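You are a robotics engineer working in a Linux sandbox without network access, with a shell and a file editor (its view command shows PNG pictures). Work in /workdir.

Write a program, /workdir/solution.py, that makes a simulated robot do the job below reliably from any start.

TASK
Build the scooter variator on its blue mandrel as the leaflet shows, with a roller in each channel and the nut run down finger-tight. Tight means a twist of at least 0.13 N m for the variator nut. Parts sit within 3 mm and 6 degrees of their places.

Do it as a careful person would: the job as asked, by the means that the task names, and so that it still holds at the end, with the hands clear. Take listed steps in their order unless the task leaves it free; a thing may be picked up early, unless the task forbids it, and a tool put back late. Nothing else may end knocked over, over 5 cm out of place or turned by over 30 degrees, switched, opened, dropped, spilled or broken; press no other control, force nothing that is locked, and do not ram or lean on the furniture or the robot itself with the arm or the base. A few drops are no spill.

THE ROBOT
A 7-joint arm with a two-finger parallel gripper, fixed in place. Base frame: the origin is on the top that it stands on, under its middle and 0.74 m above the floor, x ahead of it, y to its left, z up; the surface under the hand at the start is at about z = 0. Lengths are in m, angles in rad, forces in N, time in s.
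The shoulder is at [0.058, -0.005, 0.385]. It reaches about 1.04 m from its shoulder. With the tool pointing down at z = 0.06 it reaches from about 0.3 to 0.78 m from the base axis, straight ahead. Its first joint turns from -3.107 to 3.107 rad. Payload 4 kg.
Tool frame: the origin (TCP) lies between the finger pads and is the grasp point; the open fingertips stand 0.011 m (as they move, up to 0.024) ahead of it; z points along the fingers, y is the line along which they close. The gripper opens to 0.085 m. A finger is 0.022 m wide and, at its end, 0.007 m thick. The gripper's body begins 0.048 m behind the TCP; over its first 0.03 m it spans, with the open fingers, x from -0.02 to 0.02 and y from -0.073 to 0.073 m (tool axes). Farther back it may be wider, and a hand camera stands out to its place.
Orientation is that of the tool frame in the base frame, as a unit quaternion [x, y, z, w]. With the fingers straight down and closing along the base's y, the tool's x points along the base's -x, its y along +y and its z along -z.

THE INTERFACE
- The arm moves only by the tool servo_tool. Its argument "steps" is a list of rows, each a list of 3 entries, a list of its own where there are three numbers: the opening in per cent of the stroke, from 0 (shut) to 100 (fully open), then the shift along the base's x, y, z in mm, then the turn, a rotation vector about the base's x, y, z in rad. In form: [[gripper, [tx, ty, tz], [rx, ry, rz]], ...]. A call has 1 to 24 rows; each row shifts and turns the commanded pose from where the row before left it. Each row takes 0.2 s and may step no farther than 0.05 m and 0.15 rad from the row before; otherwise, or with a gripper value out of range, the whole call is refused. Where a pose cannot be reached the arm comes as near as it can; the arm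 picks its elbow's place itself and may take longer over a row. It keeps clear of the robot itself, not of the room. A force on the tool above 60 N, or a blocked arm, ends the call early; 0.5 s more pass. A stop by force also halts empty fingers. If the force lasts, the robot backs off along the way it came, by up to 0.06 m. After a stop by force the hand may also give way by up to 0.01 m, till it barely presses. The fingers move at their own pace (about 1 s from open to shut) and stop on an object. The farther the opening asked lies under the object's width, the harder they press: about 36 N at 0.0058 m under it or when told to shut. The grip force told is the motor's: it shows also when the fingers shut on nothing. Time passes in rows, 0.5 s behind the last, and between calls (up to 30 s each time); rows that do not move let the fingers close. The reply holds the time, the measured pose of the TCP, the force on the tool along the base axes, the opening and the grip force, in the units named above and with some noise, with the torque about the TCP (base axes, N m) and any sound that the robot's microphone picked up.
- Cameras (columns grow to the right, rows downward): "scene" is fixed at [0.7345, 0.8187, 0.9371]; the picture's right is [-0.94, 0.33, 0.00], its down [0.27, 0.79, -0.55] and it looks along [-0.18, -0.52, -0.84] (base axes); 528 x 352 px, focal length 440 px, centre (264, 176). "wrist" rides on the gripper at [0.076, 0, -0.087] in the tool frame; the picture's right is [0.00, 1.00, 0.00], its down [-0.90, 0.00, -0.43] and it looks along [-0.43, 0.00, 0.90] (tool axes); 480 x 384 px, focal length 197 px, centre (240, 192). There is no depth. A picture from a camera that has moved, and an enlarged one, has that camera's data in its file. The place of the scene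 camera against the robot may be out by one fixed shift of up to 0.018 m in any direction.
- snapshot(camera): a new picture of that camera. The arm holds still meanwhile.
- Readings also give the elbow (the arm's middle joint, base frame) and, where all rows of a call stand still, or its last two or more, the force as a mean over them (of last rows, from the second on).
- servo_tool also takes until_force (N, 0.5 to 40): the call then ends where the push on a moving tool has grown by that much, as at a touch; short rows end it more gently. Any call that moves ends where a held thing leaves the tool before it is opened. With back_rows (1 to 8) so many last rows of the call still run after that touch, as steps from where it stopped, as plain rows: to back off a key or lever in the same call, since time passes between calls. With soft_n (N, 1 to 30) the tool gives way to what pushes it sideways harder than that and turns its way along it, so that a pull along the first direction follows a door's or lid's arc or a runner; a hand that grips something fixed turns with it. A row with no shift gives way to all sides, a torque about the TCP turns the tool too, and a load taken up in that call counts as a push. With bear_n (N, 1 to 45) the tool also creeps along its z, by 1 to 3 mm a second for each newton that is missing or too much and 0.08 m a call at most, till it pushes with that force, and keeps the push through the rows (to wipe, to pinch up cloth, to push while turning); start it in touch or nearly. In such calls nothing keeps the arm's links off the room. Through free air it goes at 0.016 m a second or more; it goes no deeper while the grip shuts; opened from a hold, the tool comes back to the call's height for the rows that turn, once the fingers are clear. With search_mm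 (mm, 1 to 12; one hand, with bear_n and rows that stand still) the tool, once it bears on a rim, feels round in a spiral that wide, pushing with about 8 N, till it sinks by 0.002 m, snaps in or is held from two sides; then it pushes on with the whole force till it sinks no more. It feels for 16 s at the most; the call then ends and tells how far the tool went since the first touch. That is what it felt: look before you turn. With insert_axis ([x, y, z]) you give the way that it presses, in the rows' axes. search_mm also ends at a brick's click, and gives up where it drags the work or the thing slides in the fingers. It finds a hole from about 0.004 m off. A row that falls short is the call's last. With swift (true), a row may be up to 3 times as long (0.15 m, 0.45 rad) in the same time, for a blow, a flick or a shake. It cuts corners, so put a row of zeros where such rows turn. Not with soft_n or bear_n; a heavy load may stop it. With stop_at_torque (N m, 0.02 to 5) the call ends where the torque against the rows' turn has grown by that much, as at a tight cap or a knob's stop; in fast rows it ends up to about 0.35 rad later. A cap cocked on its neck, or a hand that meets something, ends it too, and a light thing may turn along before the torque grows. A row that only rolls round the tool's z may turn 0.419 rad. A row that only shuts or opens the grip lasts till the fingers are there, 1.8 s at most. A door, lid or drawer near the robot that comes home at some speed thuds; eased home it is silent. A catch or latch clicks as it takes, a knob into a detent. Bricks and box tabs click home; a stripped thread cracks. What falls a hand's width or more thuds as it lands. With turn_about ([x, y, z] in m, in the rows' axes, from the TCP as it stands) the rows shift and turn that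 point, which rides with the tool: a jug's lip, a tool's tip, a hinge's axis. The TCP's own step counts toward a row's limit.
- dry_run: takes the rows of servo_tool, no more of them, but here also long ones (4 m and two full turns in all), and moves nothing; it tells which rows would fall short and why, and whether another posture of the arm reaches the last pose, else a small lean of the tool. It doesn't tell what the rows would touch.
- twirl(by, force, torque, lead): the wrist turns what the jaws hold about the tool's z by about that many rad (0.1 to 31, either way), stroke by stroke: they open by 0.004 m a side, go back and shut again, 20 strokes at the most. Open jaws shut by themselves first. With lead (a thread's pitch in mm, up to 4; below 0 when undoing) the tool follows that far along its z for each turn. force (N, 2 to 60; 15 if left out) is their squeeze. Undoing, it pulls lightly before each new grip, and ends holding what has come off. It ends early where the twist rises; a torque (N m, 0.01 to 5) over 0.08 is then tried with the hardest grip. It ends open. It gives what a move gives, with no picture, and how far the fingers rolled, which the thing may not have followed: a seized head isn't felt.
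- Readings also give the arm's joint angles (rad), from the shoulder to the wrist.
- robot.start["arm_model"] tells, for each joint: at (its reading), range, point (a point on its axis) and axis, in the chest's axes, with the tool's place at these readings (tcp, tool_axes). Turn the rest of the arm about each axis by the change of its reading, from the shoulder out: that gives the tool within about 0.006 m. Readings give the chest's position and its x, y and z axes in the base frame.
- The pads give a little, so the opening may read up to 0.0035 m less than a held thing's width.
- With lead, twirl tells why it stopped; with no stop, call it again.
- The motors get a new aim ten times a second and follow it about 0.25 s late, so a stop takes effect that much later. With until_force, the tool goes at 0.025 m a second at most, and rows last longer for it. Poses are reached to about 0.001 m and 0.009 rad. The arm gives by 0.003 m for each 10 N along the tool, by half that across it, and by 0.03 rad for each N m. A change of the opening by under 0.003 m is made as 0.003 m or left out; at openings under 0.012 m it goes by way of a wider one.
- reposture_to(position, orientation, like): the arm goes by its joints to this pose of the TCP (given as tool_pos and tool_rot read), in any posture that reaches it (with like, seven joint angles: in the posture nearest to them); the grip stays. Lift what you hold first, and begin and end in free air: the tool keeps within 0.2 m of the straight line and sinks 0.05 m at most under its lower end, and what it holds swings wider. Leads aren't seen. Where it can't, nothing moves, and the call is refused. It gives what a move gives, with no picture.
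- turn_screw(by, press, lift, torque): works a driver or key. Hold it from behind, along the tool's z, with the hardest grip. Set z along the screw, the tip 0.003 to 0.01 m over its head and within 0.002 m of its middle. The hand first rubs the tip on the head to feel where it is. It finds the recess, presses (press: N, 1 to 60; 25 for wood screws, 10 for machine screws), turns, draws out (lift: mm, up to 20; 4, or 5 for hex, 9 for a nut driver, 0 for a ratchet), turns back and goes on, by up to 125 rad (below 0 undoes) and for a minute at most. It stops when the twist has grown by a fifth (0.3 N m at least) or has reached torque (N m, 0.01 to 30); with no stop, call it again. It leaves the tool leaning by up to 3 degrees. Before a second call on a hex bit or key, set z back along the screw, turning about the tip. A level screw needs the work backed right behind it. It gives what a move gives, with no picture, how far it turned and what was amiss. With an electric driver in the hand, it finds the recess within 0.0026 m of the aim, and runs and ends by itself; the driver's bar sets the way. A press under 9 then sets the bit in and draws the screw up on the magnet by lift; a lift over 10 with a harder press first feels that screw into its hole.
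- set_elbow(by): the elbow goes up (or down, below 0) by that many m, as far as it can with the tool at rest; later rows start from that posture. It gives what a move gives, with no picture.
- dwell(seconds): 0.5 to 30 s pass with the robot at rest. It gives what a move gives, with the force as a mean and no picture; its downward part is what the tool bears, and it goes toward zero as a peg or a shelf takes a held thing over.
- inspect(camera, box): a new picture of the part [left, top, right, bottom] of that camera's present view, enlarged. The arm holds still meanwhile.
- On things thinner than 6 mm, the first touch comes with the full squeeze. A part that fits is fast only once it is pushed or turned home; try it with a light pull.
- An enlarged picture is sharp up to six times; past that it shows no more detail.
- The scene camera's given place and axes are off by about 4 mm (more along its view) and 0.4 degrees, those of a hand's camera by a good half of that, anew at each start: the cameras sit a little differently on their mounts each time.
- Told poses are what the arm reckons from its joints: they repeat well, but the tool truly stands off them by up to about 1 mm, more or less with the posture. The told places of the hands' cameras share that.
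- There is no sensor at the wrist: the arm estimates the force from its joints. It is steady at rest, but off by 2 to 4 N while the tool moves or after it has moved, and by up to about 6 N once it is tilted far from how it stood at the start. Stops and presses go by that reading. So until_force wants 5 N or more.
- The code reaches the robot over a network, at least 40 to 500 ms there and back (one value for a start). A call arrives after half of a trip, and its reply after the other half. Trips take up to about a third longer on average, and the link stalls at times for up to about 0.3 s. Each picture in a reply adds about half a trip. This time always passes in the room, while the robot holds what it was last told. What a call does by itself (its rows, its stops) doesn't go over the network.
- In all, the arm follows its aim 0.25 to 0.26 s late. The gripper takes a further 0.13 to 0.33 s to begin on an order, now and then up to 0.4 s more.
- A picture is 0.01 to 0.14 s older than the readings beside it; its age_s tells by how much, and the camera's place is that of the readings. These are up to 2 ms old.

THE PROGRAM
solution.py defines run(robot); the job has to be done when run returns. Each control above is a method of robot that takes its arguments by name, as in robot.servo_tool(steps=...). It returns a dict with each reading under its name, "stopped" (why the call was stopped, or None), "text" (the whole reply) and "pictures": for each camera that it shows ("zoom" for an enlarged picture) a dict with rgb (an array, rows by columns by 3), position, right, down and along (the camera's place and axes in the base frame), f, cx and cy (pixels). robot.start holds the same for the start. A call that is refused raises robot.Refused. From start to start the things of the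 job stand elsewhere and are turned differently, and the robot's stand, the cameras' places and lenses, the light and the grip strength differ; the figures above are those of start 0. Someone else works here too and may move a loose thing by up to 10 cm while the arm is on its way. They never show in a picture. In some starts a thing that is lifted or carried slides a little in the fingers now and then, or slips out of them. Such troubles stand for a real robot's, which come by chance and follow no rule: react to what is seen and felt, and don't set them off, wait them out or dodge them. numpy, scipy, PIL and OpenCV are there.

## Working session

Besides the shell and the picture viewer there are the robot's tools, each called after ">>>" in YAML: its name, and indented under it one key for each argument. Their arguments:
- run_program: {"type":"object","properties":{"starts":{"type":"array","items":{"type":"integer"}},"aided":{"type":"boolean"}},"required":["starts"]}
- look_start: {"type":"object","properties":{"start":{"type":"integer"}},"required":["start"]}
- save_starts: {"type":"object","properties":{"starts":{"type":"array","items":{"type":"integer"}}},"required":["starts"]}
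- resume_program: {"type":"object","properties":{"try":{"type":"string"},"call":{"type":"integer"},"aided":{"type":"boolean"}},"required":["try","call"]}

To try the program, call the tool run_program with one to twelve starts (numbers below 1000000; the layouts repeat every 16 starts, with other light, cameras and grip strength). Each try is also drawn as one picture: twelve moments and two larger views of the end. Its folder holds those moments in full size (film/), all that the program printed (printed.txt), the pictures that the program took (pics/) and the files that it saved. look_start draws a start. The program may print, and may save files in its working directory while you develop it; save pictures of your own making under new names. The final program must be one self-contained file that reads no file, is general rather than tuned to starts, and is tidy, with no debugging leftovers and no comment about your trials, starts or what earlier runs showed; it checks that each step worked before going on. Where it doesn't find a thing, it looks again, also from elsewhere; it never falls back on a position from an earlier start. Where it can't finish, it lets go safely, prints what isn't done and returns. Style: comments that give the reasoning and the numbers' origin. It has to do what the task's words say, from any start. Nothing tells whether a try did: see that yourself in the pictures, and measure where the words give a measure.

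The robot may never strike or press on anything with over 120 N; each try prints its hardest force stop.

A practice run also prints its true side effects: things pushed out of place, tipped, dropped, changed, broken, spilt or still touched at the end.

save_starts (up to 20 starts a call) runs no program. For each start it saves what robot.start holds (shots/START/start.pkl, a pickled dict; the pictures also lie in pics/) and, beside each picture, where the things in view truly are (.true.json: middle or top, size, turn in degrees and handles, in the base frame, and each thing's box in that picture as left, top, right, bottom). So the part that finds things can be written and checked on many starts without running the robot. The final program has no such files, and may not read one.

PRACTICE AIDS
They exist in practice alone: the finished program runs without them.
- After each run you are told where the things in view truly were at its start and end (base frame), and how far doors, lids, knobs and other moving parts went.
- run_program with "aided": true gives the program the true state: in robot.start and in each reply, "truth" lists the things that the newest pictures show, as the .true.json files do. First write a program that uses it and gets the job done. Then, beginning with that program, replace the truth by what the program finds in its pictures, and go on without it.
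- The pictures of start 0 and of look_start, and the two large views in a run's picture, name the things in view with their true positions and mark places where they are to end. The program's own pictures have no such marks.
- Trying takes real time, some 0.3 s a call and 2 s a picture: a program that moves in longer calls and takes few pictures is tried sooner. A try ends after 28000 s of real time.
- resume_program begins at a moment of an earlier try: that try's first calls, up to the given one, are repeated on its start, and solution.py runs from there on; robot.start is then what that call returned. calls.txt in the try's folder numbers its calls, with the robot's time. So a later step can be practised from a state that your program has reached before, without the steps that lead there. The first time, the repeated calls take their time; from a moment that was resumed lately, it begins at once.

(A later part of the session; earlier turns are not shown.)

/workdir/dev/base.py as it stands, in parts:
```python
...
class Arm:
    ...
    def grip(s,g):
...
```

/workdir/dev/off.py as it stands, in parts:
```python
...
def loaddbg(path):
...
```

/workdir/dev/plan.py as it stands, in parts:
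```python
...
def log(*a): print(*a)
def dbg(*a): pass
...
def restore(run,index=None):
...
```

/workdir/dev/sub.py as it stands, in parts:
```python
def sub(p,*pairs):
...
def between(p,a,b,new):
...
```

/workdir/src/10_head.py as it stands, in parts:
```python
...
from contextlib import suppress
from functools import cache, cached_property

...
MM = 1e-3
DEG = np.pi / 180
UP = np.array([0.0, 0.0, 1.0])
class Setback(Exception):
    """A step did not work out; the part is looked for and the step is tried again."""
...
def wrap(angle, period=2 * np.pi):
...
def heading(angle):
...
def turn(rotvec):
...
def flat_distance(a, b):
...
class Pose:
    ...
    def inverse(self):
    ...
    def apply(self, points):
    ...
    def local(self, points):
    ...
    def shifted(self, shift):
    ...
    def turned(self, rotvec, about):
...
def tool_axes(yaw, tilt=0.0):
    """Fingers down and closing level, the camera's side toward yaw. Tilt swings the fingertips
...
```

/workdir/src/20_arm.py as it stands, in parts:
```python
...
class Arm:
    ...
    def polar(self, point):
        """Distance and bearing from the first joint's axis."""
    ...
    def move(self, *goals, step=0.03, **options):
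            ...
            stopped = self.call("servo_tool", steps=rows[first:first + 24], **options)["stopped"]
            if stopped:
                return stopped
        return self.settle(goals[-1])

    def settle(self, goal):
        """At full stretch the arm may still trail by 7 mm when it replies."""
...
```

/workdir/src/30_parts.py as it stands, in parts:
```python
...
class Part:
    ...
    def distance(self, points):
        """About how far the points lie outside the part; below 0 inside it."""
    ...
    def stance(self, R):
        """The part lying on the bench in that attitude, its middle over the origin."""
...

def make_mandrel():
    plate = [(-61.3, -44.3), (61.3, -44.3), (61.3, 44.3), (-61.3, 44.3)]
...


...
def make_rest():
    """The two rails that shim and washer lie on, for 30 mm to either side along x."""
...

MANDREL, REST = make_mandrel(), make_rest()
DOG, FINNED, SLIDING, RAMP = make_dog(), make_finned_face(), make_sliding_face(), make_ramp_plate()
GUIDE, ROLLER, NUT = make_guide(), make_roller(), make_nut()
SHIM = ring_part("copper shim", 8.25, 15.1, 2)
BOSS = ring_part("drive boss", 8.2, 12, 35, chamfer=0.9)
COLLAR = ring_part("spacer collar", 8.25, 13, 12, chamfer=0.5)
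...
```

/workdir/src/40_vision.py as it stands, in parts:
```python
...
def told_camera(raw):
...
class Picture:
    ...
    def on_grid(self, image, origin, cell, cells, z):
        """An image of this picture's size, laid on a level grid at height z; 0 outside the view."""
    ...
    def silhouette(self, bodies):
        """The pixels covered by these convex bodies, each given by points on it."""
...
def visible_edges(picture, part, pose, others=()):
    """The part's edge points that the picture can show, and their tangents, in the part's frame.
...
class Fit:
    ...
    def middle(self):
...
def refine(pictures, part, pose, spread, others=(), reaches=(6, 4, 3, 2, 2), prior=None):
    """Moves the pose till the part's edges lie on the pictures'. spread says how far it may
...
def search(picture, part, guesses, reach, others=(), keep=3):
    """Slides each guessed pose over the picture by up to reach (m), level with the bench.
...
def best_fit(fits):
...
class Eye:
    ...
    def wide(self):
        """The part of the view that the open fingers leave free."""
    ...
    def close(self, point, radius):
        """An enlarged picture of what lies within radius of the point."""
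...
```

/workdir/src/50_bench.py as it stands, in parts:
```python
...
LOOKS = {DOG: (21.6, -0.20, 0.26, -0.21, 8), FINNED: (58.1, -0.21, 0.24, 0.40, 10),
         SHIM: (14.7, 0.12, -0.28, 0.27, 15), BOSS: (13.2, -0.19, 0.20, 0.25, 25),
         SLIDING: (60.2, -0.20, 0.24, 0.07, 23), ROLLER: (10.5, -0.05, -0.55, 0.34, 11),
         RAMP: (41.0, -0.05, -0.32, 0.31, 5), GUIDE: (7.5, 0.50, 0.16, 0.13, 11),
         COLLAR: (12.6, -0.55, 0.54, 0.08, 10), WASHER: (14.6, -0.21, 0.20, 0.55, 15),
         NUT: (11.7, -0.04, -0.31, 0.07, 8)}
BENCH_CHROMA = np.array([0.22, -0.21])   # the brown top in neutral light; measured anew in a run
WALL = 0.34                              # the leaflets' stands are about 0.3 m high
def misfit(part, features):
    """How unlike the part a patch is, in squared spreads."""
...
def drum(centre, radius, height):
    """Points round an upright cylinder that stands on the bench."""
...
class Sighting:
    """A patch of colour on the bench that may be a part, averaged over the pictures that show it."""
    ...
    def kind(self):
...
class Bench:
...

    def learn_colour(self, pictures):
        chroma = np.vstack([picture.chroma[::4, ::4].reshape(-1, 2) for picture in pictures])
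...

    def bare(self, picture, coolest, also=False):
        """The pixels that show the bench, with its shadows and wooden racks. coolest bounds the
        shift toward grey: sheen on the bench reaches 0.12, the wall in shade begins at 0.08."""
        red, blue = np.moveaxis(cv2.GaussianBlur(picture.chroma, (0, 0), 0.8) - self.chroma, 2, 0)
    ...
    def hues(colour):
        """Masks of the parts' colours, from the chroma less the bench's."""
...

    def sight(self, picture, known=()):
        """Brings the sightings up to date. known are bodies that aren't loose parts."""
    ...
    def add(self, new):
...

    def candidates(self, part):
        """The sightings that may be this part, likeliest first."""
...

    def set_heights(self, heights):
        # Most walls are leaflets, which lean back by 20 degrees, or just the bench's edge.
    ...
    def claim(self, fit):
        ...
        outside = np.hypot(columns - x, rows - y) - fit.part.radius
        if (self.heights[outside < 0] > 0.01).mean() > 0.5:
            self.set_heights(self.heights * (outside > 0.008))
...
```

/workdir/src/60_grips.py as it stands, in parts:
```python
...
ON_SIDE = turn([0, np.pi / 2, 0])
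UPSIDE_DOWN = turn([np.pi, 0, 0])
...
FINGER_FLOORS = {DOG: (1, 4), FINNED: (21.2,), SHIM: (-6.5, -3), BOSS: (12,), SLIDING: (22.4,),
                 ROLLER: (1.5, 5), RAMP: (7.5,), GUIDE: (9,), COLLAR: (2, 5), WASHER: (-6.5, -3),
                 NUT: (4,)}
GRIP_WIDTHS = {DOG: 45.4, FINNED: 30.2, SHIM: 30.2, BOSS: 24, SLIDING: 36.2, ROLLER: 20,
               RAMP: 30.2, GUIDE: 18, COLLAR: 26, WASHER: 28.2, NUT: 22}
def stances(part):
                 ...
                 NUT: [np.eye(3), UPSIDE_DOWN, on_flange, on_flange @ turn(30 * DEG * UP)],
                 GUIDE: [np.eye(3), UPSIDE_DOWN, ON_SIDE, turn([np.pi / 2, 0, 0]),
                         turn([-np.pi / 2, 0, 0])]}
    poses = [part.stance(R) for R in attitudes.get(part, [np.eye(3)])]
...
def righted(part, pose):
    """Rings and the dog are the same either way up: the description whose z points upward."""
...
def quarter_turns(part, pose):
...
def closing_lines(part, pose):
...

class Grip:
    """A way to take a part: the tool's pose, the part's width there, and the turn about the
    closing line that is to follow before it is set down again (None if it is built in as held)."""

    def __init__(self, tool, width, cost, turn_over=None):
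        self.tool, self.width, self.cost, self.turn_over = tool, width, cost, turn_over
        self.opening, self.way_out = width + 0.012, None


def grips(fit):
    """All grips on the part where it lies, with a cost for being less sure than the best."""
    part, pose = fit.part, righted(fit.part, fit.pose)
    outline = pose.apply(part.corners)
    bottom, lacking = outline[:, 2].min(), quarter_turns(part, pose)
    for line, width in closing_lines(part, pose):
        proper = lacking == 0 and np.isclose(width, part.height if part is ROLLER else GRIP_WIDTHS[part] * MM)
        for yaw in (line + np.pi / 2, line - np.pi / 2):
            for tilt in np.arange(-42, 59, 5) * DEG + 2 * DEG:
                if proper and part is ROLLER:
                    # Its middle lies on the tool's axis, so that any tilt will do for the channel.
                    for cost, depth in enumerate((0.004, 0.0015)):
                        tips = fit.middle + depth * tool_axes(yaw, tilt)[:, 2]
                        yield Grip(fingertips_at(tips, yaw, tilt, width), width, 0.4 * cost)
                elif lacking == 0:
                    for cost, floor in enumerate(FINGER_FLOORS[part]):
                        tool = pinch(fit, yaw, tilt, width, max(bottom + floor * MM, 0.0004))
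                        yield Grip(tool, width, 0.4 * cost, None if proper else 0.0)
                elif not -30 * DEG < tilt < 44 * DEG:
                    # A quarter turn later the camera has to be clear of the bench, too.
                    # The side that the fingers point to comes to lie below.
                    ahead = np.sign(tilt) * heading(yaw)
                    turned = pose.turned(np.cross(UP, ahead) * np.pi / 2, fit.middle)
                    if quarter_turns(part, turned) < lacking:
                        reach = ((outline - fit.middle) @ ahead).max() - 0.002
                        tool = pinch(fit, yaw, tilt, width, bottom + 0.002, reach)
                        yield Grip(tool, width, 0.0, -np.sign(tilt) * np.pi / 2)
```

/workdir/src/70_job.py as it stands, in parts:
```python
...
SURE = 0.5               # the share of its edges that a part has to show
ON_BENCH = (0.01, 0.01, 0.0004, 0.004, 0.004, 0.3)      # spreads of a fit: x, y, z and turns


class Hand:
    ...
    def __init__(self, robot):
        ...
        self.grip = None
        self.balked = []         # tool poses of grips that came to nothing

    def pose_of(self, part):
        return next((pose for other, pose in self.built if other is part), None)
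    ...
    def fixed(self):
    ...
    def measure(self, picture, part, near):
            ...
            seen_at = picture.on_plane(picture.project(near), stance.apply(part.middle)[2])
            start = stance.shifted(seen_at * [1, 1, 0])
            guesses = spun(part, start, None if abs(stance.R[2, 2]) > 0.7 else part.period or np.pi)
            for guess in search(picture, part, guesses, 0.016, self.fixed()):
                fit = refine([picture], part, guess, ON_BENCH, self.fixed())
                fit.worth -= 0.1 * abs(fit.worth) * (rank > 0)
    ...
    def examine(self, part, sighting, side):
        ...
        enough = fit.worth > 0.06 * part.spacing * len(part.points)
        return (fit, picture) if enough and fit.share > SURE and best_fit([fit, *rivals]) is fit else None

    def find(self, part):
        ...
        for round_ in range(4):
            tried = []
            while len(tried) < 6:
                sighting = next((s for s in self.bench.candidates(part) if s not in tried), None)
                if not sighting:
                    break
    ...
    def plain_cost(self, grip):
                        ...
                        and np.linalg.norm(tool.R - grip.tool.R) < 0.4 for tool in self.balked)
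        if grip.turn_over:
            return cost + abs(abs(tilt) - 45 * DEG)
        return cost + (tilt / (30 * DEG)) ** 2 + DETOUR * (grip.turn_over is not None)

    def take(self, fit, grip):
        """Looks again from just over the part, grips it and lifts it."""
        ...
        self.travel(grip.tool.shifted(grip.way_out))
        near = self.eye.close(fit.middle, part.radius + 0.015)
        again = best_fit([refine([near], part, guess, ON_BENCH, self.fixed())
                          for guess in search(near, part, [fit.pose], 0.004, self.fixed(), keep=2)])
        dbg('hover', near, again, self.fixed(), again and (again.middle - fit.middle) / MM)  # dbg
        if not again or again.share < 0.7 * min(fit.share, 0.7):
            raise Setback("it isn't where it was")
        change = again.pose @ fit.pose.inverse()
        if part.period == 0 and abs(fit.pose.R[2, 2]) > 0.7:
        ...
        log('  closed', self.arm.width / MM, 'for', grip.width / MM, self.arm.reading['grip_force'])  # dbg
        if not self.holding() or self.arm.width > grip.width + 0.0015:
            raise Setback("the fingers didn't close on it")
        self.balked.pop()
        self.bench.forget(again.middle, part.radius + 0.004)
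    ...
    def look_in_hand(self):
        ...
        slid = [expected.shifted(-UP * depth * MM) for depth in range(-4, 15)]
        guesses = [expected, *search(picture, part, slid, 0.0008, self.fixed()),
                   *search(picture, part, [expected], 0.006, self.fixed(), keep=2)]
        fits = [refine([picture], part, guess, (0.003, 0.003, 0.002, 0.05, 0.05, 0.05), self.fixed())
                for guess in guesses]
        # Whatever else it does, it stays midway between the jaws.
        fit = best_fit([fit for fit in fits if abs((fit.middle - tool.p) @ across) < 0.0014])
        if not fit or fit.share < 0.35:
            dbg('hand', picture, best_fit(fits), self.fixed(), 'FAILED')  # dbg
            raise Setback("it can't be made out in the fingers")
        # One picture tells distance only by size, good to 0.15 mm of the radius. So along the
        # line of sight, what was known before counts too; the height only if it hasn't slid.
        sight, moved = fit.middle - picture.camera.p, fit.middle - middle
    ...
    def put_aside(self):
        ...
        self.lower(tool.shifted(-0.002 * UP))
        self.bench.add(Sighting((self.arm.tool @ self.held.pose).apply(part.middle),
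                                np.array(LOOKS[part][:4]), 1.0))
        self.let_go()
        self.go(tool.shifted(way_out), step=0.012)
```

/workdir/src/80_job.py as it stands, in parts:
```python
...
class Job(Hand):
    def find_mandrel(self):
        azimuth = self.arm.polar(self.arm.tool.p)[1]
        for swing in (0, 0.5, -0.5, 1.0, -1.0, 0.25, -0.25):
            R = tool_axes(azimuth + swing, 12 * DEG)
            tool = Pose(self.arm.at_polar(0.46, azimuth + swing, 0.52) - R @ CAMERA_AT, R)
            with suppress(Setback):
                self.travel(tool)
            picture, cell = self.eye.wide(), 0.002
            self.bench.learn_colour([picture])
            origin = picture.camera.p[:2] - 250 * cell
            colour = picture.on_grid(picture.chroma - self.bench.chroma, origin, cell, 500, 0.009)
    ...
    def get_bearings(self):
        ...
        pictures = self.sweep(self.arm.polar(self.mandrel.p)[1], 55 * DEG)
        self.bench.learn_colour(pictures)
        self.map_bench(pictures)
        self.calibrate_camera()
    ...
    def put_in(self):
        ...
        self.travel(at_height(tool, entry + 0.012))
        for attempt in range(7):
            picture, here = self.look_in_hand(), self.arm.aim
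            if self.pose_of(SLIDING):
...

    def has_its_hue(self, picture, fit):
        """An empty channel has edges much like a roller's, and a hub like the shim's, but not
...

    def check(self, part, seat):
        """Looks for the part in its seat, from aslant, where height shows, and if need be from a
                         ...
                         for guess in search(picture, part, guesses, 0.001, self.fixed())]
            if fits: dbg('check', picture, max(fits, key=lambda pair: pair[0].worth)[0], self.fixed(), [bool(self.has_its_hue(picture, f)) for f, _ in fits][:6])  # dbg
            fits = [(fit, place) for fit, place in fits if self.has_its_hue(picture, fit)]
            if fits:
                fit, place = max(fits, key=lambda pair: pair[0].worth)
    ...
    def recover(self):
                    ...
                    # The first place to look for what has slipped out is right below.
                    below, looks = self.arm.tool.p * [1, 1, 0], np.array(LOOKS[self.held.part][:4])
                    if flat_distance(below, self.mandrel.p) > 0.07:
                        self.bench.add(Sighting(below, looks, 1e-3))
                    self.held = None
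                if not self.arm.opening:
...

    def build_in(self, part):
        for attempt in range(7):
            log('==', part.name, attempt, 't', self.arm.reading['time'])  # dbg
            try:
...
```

```bash
cd /workdir
cat > dev/ed.py <<'E'
from sub import *
# --- arm
sub('20_arm.py',('''            if stopped:
                return stopped
        return self.settle(goals[-1])
''','''            if stopped:
                return stopped
        self.aim = goals[-1]
        return None if "until_force" in options else self.settle(goals[-1])
'''))
# --- bench
f='50_bench.py'
between(f,'    def learn_colour','    def bare','''    def learn_colour(self, pictures, radii):
        """Closes in on the commonest chroma near the one known so far."""
        chroma = np.vstack([picture.chroma[::4, ::4].reshape(-1, 2) for picture in pictures])
        for radius in radii:
            near = chroma[np.linalg.norm(chroma - self.chroma, axis=1) < radius]
            self.chroma = np.median(near, 0) if len(near) else self.chroma

''')
between(f,'    def candidates','    def set_heights','''    def candidates(self, part, near):
        """The sightings that may be this part, likeliest first. near is where it is expected."""
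        def doubt(sighting):
            own = misfit(part, sighting.features)
            return (2 * own - misfit(sighting.kind, sighting.features) + 10 * (1 - sighting.alone)
                    + 2 * sighting.setbacks + (flat_distance(sighting.p, near) / 0.2) ** 2)

        return sorted((s for s in self.sightings if misfit(part, s.features) < 16), key=doubt)

    def chart(self, pictures, known):
        """Wherever a picture shows bare bench, the line of sight is free. So each cell is as high
        as the lowest level that such a line crosses, and a cell that none crosses is a wall."""
        grid = self.ORIGIN, self.CELL, self.CELLS
        heights = np.full((self.CELLS, self.CELLS, 2), WALL)
        votes = np.zeros((3, self.CELLS, self.CELLS))
        loose = [drum(s.p, s.kind.radius + 0.005, s.height) for s in self.sightings
                 if s.alone > 0.85]
        for picture in pictures:
            colour = cv2.GaussianBlur(picture.chroma, (0, 0), 0.8) - self.chroma
            accounted = picture.silhouette([*known, *loose])
            free = [ndimage.binary_erosion(self.bare(picture, coolest, accounted), border_value=1)
                    for coolest in (0.07, 0.14)]
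            for level in self.LEVELS[self.LEVELS < 0.16]:
                crossed = picture.on_grid(np.dstack(free), *grid, level) > 0.9
                heights[crossed] = np.minimum(heights[crossed], level)
            # Racks are nearly the bench's colour, and what lies on them can be seen past.
            wood = (colour[..., 1] < -0.07) & (colour[..., 0] < 0.06) & ~accounted
            for vote, mask, level in zip(votes, (wood | True, wood, ~free[1]), (0.01, 0.005, 0.014)):
                vote += picture.on_grid(mask, *grid, level)
        # Shadows are as cool as the wall in shade, but they only make low bumps on the map.
        strict, lenient = np.moveaxis(heights, 2, 0)
        labels = ndimage.label(strict > 0.01)[0]
        heights = np.where(np.isin(labels, labels[strict > 0.07]), strict, lenient)
        for vote, height in zip(votes[1:], self.LEVELS[1:]):
            heights = np.maximum(heights, height * (vote > 0.6 * votes[0] + 0.1))
        self.set_heights(heights)

''')
sub(f,('''        if (self.heights[outside < 0] > 0.01).mean() > 0.5:''','''        if fit.share > 0.8 and (self.heights[outside < 0] > 0.01).mean() > 0.5:'''),
('''shift toward grey: sheen on the bench reaches 0.12, the wall in shade begins at 0.08."""''','''shift toward grey: sheen and shadows reach 0.14, the wall in shade begins at 0.08."""'''),
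('''BENCH_CHROMA = ''','''HUES = {SHIM: "yellow", ROLLER: "yellow", RAMP: "yellow", NUT: "yellow", GUIDE: "red", COLLAR: "blue"}
BENCH_CHROMA = '''),
('''    def sight(self, picture, known=()):''','''    def hue_share(self, picture, fit, others):
        """How much of the fitted part's outline is filled with the part's hue."""
        edges = visible_edges(picture, fit.part, fit.pose, others)[0]
        if len(edges) < 10:
            return 0.0
        mask = self.hues(picture.chroma - self.chroma)[HUES.get(fit.part, "grey")]
        return mask[picture.silhouette([fit.pose.apply(edges)])].mean()

    def sight(self, picture, known=()):'''))
# --- grips
f='60_grips.py'
sub(f,('''                 GUIDE: [np.eye(3), UPSIDE_DOWN, ON_SIDE, turn([np.pi / 2, 0, 0]),
                         turn([-np.pi / 2, 0, 0])]}''','''                 GUIDE: [np.eye(3), UPSIDE_DOWN, ON_SIDE, ON_SIDE.T, turn([np.pi / 2, 0, 0]),
                         turn([-np.pi / 2, 0, 0])]}'''))
between(f,'class Grip:',None,'''class Grip:
    """A way to take a part: the tool's pose, the part's width there, and the turn about the
    closing line that is to follow before it is set down again (None if it is built in as held).
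    A part that is taken askew turns between the jaws, down to its least width."""

    def __init__(self, tool, width, cost, turn_over=None, least=None):
        self.tool, self.width, self.cost, self.turn_over = tool, width, cost, turn_over
        self.opening, self.way_out, self.least = width + 0.012, None, least or width


def grips(fit):
    """All grips on the part where it lies, with a cost for being less sure than the best."""
    part, pose = fit.part, righted(fit.part, fit.pose)
    outline = pose.apply(part.corners)
    bottom, lacking = outline[:, 2].min(), quarter_turns(part, pose)
    tilts, lines = np.arange(-40, 61, 5) * DEG, closing_lines(part, pose)
    for (line, width), side, tilt in itertools.product(lines, (1, -1), tilts):
        yaw = line + side * np.pi / 2
        proper = np.isclose(width, part.height if part is ROLLER else GRIP_WIDTHS[part] * MM)
        if lacking == 0 and proper and part is ROLLER:
            # Its middle lies on the tool's axis, so that any tilt will do for the channel.
            for cost, depth in enumerate((0.004, 0.0015)):
                tips = fit.middle + depth * tool_axes(yaw, tilt)[:, 2]
                yield Grip(fingertips_at(tips, yaw, tilt, width), width, 0.4 * cost)
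        elif lacking == 0 and proper:
            for cost, floor in enumerate(FINGER_FLOORS[part]):
                tool = pinch(fit, yaw, tilt, width, max(bottom + floor * MM, 0.0004))
                yield Grip(tool, width, 0.4 * cost)
        elif lacking and not -29 * DEG < tilt < 44 * DEG:
            # A quarter turn later the camera has to be clear of the bench, too.
            # The side that the fingers point to comes to lie below.
            ahead = np.sign(tilt) * heading(yaw)
            if quarter_turns(part, pose.turned(np.cross(UP, ahead) * np.pi / 2, fit.middle)) < lacking:
                reach = ((outline - fit.middle) @ ahead).max() - 0.002
                tool = pinch(fit, yaw, tilt, width, bottom + 0.002, reach)
                yield Grip(tool, width, 0.0, -np.sign(tilt) * np.pi / 2)
    if part not in (ROLLER, GUIDE, NUT, COLLAR, BOSS, DOG):
        return
    # Out of a tight spot, a small part can be taken in any way and set down where there is room.
    least = min(width for _, width in lines)
    for yaw in lines[0][0] + np.arange(0, 360, 15) * DEG:
        width = np.ptp(outline @ heading(yaw + np.pi / 2))
        askew = min(abs(wrap(yaw + np.pi / 2 - line, np.pi)) for line, _ in lines)
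        for tilt, floor, (cost, reach) in itertools.product(tilts, (0.001, 0.004), enumerate((0.011, 0.006))):
            tool = pinch(fit, yaw, tilt, width, bottom + floor, reach)
            yield Grip(tool, width, askew + cost + 100 * floor, 0.0, least)
''')
# --- hand
f='70_job.py'
sub(f,('''        self.balked = []         # tool poses of grips that came to nothing
''','''        self.balked = []         # tool poses of grips that came to nothing
        self.left_at = None      # where the part that is wanted was last let go of or lost
'''),
('''            start = stance.shifted(seen_at * [1, 1, 0])
''','''            start = stance.shifted(seen_at * [1, 1, 0])
            if MANDREL.distance(self.mandrel.local([*seen_at[:2], 0.004])[None]) < 0:
                start = start.shifted(PLATE_TOP * UP)
'''),
('''        return (fit, picture) if enough and fit.share > SURE and best_fit([fit, *rivals]) is fit else None
''','''        # The other kits, which have like parts, begin about 0.4 m from the mandrel.
        sure = fit.share > np.interp(flat_distance(fit.middle, self.mandrel.p), [0.3, 0.5], [0.58, 0.78])
        if enough and sure and best_fit([fit, *rivals]) is fit:
            log('  hue', self.bench.hue_share(picture, fit, self.fixed()))  # dbg
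            return (fit, picture) if self.bench.hue_share(picture, fit, self.fixed()) > 0.3 else None
        return None
'''),
('''            tried = []
            while len(tried) < 6:
                sighting = next((s for s in self.bench.candidates(part) if s not in tried), None)
''','''            tried, near = [], self.mandrel.p if self.left_at is None else self.left_at
            while len(tried) < 4 + 2 * round_:
                sighting = next((s for s in self.bench.candidates(part, near) if s not in tried), None)
'''),
('''        near = self.eye.close(fit.middle, part.radius + 0.015)
        again = best_fit([refine([near], part, guess, ON_BENCH, self.fixed())
                          for guess in search(near, part, [fit.pose], 0.004, self.fixed(), keep=2)])
        dbg('hover', near, again, self.fixed(), again and (again.middle - fit.middle) / MM)  # dbg
        if not again or again.share < 0.7 * min(fit.share, 0.7):
            raise Setback("it isn't where it was")
''','''        again = self.look_closer(fit)
'''),
('''    def take(self, fit, grip):''','''    def look_closer(self, fit):
        """From just over the part, its size also tells whether it lies on a rack, 5 to 8 mm up."""
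        part, fits = fit.part, []
        picture = self.eye.close(fit.middle, part.radius + 0.015)
        for lift, spread in ((0, ON_BENCH), (0.006, (0.01, 0.01, 0.001, 0.1, 0.1, 0.3))):
            guesses = search(picture, part, [fit.pose.shifted(lift * UP)], 0.006, self.fixed(), keep=2)
            fits += [refine([picture], part, guess, spread, self.fixed()) for guess in guesses]
            fits = [new for new in fits if not lift or new in fits[:2] or new.middle[2] > fit.middle[2] + 0.004]
        again = best_fit(fits)
        dbg('hover', picture, again, self.fixed(), again and (again.middle - fit.middle) / MM)  # dbg
        if not again or again.share < 0.6:
            raise Setback("it isn't where it was")
        return again

    def take(self, fit, grip):'''),
('''        if not self.holding() or self.arm.width > grip.width + 0.0015:
            raise Setback("the fingers didn't close on it")
''','''        if not grip.least - 0.004 < self.arm.width < grip.width + 0.0015:
            raise Setback("the fingers didn't close on it")
        if grip.least < grip.width:
            grip.width = self.arm.width
'''),
('''        guesses = [expected, *search(picture, part, slid, 0.0008, self.fixed()),
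                   *search(picture, part, [expected], 0.006, self.fixed(), keep=2)]
        fits = [refine([picture], part, guess, (0.003, 0.003, 0.002, 0.05, 0.05, 0.05), self.fixed())
                for guess in guesses]
        # Whatever else it does, it stays midway between the jaws.
        fit = best_fit([fit for fit in fits if abs((fit.middle - tool.p) @ across) < 0.0014])
''','''        guesses = [expected, *search(picture, part, slid, 0.0008, self.fixed()),
                   *search(picture, part, [expected], 0.006, self.fixed(), keep=2)]
        fit = None
        for then in (lambda pose: [pose.turned(across * angle * DEG, tool.apply(0.02 * UP))
                                   for angle in range(-18, 19, 3)], partial(spun, part), None):
            fits = [refine([picture], part, guess, IN_HAND, self.fixed()) for guess in guesses]
            # Whatever else it does, it stays midway between the jaws.
            fit = best_fit([fit for fit in fits if abs((fit.middle - tool.p) @ across) < 0.0014] + [fit] * bool(fit))
            if then:
                guesses = search(picture, part, then(fit.pose if fit else expected), 0.002, self.fixed(), keep=2)
'''),
('''ON_BENCH = (0.01, 0.01, 0.0004, 0.004, 0.004, 0.3)      # spreads of a fit: x, y, z and turns
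''','''ON_BENCH = (0.01, 0.01, 0.0004, 0.004, 0.004, 0.3)      # spreads of a fit: x, y, z and turns
IN_HAND = (0.003, 0.003, 0.002, 0.05, 0.05, 0.05)
'''),
('''        self.bench.add(Sighting((self.arm.tool @ self.held.pose).apply(part.middle),
                                np.array(LOOKS[part][:4]), 1.0))
''','''        self.left_at = (self.arm.tool @ self.held.pose).apply(part.middle)
        self.bench.add(Sighting(self.left_at, np.array(LOOKS[part][:4]), 1.0))
'''),
('''        if grip.turn_over:
            return cost + abs(abs(tilt) - 45 * DEG)
''','''        if grip.turn_over:
            return cost + abs(abs(tilt) - 45 * DEG)
'''))
sub('10_head.py',('import cache, cached_property','import cache, cached_property, partial'))
sub('30_parts.py',('''def make_mandrel():''','''def make_mandrel():'''),('''MANDREL, REST = make_mandrel(), make_rest()
''','''MANDREL, REST = make_mandrel(), make_rest()
PLATE_TOP = 0.0088
'''))
f='80_job.py'
sub(f,('''        azimuth = self.arm.polar(self.arm.tool.p)[1]
        for swing in (0, 0.5, -0.5, 1.0, -1.0, 0.25, -0.25):
''','''        """Looks for the blue plate, first where the scene camera is aimed."""
        scene = told_camera(self.arm.robot.start["pictures"]["scene"])
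        azimuth = self.arm.polar(scene.p - scene.R[:, 2] * scene.p[2] / scene.R[2, 2])[1]
        for swing in (0, 0.4, -0.4, -0.8, 0.8, 0.2, -0.2, -1.2, 1.2):
'''),
('''            with suppress(Setback):
                self.travel(tool)
            picture, cell = self.eye.wide(), 0.002
            self.bench.learn_colour([picture])
''','''            if not self.within_reach(tool):
                continue
            with suppress(Setback):
                self.travel(tool)
            picture, cell = self.eye.wide(), 0.002
            self.bench.chroma = BENCH_CHROMA
            self.bench.learn_colour([picture], (0.2, 0.12, 0.08))
'''),
('''        self.bench.learn_colour(pictures)
''','''        self.bench.learn_colour(pictures, (0.08, 0.08))
'''),
('''                    below, looks = self.arm.tool.p * [1, 1, 0], np.array(LOOKS[self.held.part][:4])
                    if flat_distance(below, self.mandrel.p) > 0.07:
                        self.bench.add(Sighting(below, looks, 1e-3))
''','''                    self.left_at = self.arm.tool.p * [1, 1, 0]
                    if flat_distance(self.left_at, self.mandrel.p) > 0.07:
                        self.bench.add(Sighting(self.left_at, np.array(LOOKS[self.held.part][:4]), 1e-3))
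'''),
('''    def build_in(self, part):
''','''    def build_in(self, part):
        self.left_at = None
'''),
('for attempt in range(7):\n            picture, here','for attempt in range(5):\n            picture, here'),
('''            fits = [(fit, place) for fit, place in fits if self.has_its_hue(picture, fit)]
''','''            # An empty channel has edges much like a roller's, and a hub like the shim's, but not
            # their hue. The thin shim fills about a third of its outline with it.
            fits = [(fit, place) for fit, place in fits if fit.share > SURE
                    and self.bench.hue_share(picture, fit, self.fixed()) > 0.15]
'''),
('[bool(self.has_its_hue(picture, f)) for f, _ in fits][:6]','np.array([self.bench.hue_share(picture, f, self.fixed()) for f, _ in fits][:3])'))
between(f,'    def has_its_hue','    def check(','')
E
cd dev && python ed.py && cd .. && ./build.sh && cat > dev/t1.py <<'E'
from plan import *
import time
for a in ('019_start4/d028','019_start12/d046','019_start13/d067','019_start3/d094','018_start7/d095'):
    run,d=a.split('/'); J=restore(run); p=loaddbg(a); fit=p.fit; part=fit.part; pose=righted(part,fit.pose); t=time.time()
    print(a,part.name,fit.middle,flat_distance(fit.middle,J.mandrel.p))
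    g=J.choose_grip(fit,J.obstacles(spare=fit),lambda g: J.placings(part,g.tool.inverse()@pose,g.width)[0][0]); print('   ',g and (g.cost,g.width),time.time()-t)
S=collections.defaultdict(list)
for run in sorted(glob.glob('/workdir/runs/019*')):
    if not os.path.exists(run+'/state_00.bin'): continue
    B=restore(run[14:],0).bench
    for f in sorted(glob.glob(run+'/d*_check_*.pkl')+glob.glob(run+'/d*_find_*.pkl')):
        p=loaddbg(f)
        if p.fit and refine([p],p.fit.part,p.fit.pose,(1e-5,)*6,p.others,(2,)).share>0.65: S[f.split('_')[2]+' '+p.fit.part.name].append(round(float(B.hue_share(p,p.fit,p.others)),2))
for k,v in sorted(S.items()): print(k,len(v),sorted(v)[:4])
E
cd dev; python t1.py
```

```text
2002 solution.py
019_start4/d028 drive boss [0.2881 0.7586 0.0122] 0.15870973458656443
  grip cost 4.362176642241528 yaw/tilt 36.263995396054376 14.999999999999998 open 0.03599999999143853 turn 0.0 r 0.7873058636943843
    (np.float64(0.1), np.float64(0.023999999991438536)) 0.31587958335876465
019_start12/d046 roller [0.3579 0.5996 0.0102] 0.0807776067846982
    None 1.81227445602417
019_start13/d067 roller [0.3542 0.61   0.0102] 0.06082667594713446
    None 1.6008315086364746
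019_start3/d094 slide guide [0.5992 0.2622 0.0079] 0.05683810953775685
  grip cost 7.188097799796405 yaw/tilt -73.56749312669581 29.999999999999996 open 0.033001579776468434 turn 0.0 r 0.5963274246517526
    (np.float64(0.3617993877991491), np.float64(0.021001579776468438)) 2.441680669784546
018_start7/d095 slide guide [0.3039 0.4705 0.009 ] 0.06513171249660074
  grip cost 9.204737089034039 yaw/tilt -80.54519301554863 -20.0 open 0.031654687596465045 turn 0.0 r 0.5309344553686806
    (np.float64(1.4471975511965973), np.float64(0.019654687596465048)) 3.2449402809143066
check copper shim 11 [0.27, 0.3, 0.47, 0.49]
check drive boss 10 [0.93, 0.95, 0.96, 0.96]
check finned drive face 11 [1.0, 1.0, 1.0, 1.0]
check nut 12 [0.6, 0.66, 0.66, 0.68]
check ramp plate 7 [0.75, 0.83, 0.84, 0.86]
check roller 57 [0.52, 0.59, 0.76, 0.8]
check slide guide 19 [0.56, 0.73, 0.74, 0.75]
check sliding face 10 [0.95, 0.95, 0.95, 0.96]
check spacer collar 6 [0.4, 0.43, 0.45, 0.45]
check starter dog 11 [0.82, 0.84, 0.85, 0.87]
check washer 6 [0.9, 0.92, 0.95, 0.96]
find copper shim 11 [0.0, 0.0, 0.01, 0.02]
find drive boss 15 [0.35, 0.53, 0.6, 0.6]
find finned drive face 13 [0.99, 0.99, 0.99, 0.99]
find nut 7 [0.74, 0.76, 0.79, 0.83]
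find ramp plate 8 [0.8, 0.88, 0.9, 0.91]
find roller 97 [0.53, 0.54, 0.59, 0.63]
find slide guide 27 [0.71, 0.82, 0.82, 0.85]
find sliding face 12 [0.92, 0.93, 0.93, 0.93]
find spacer collar 7 [0.59, 0.6, 0.61, 0.61]
find starter dog 12 [0.79, 0.79, 0.8, 0.8]
find washer 6 [0.82, 0.82, 0.82, 0.83]
```

```bash
cd /workdir && wc -l src/*.py && cat build.sh
```

```text
   112 src/10_head.py
   194 src/20_arm.py
   204 src/30_parts.py
   302 src/40_vision.py
   240 src/50_bench.py
   121 src/60_grips.py
   392 src/70_job.py
   371 src/80_job.py
  1936 total
#!/bin/sh
# ./build.sh        -> development build (with logs)
# ./build.sh final  -> the tidy final program
cd /workdir
if [ "$1" = final ]; then cat src/*.py | grep -v '# dbg$' | sed 's/#: //' > solution.py
else cat src/*.py dev/hooks.py $1 > solution.py; fi
python -m py_compile solution.py && wc -l solution.py
```

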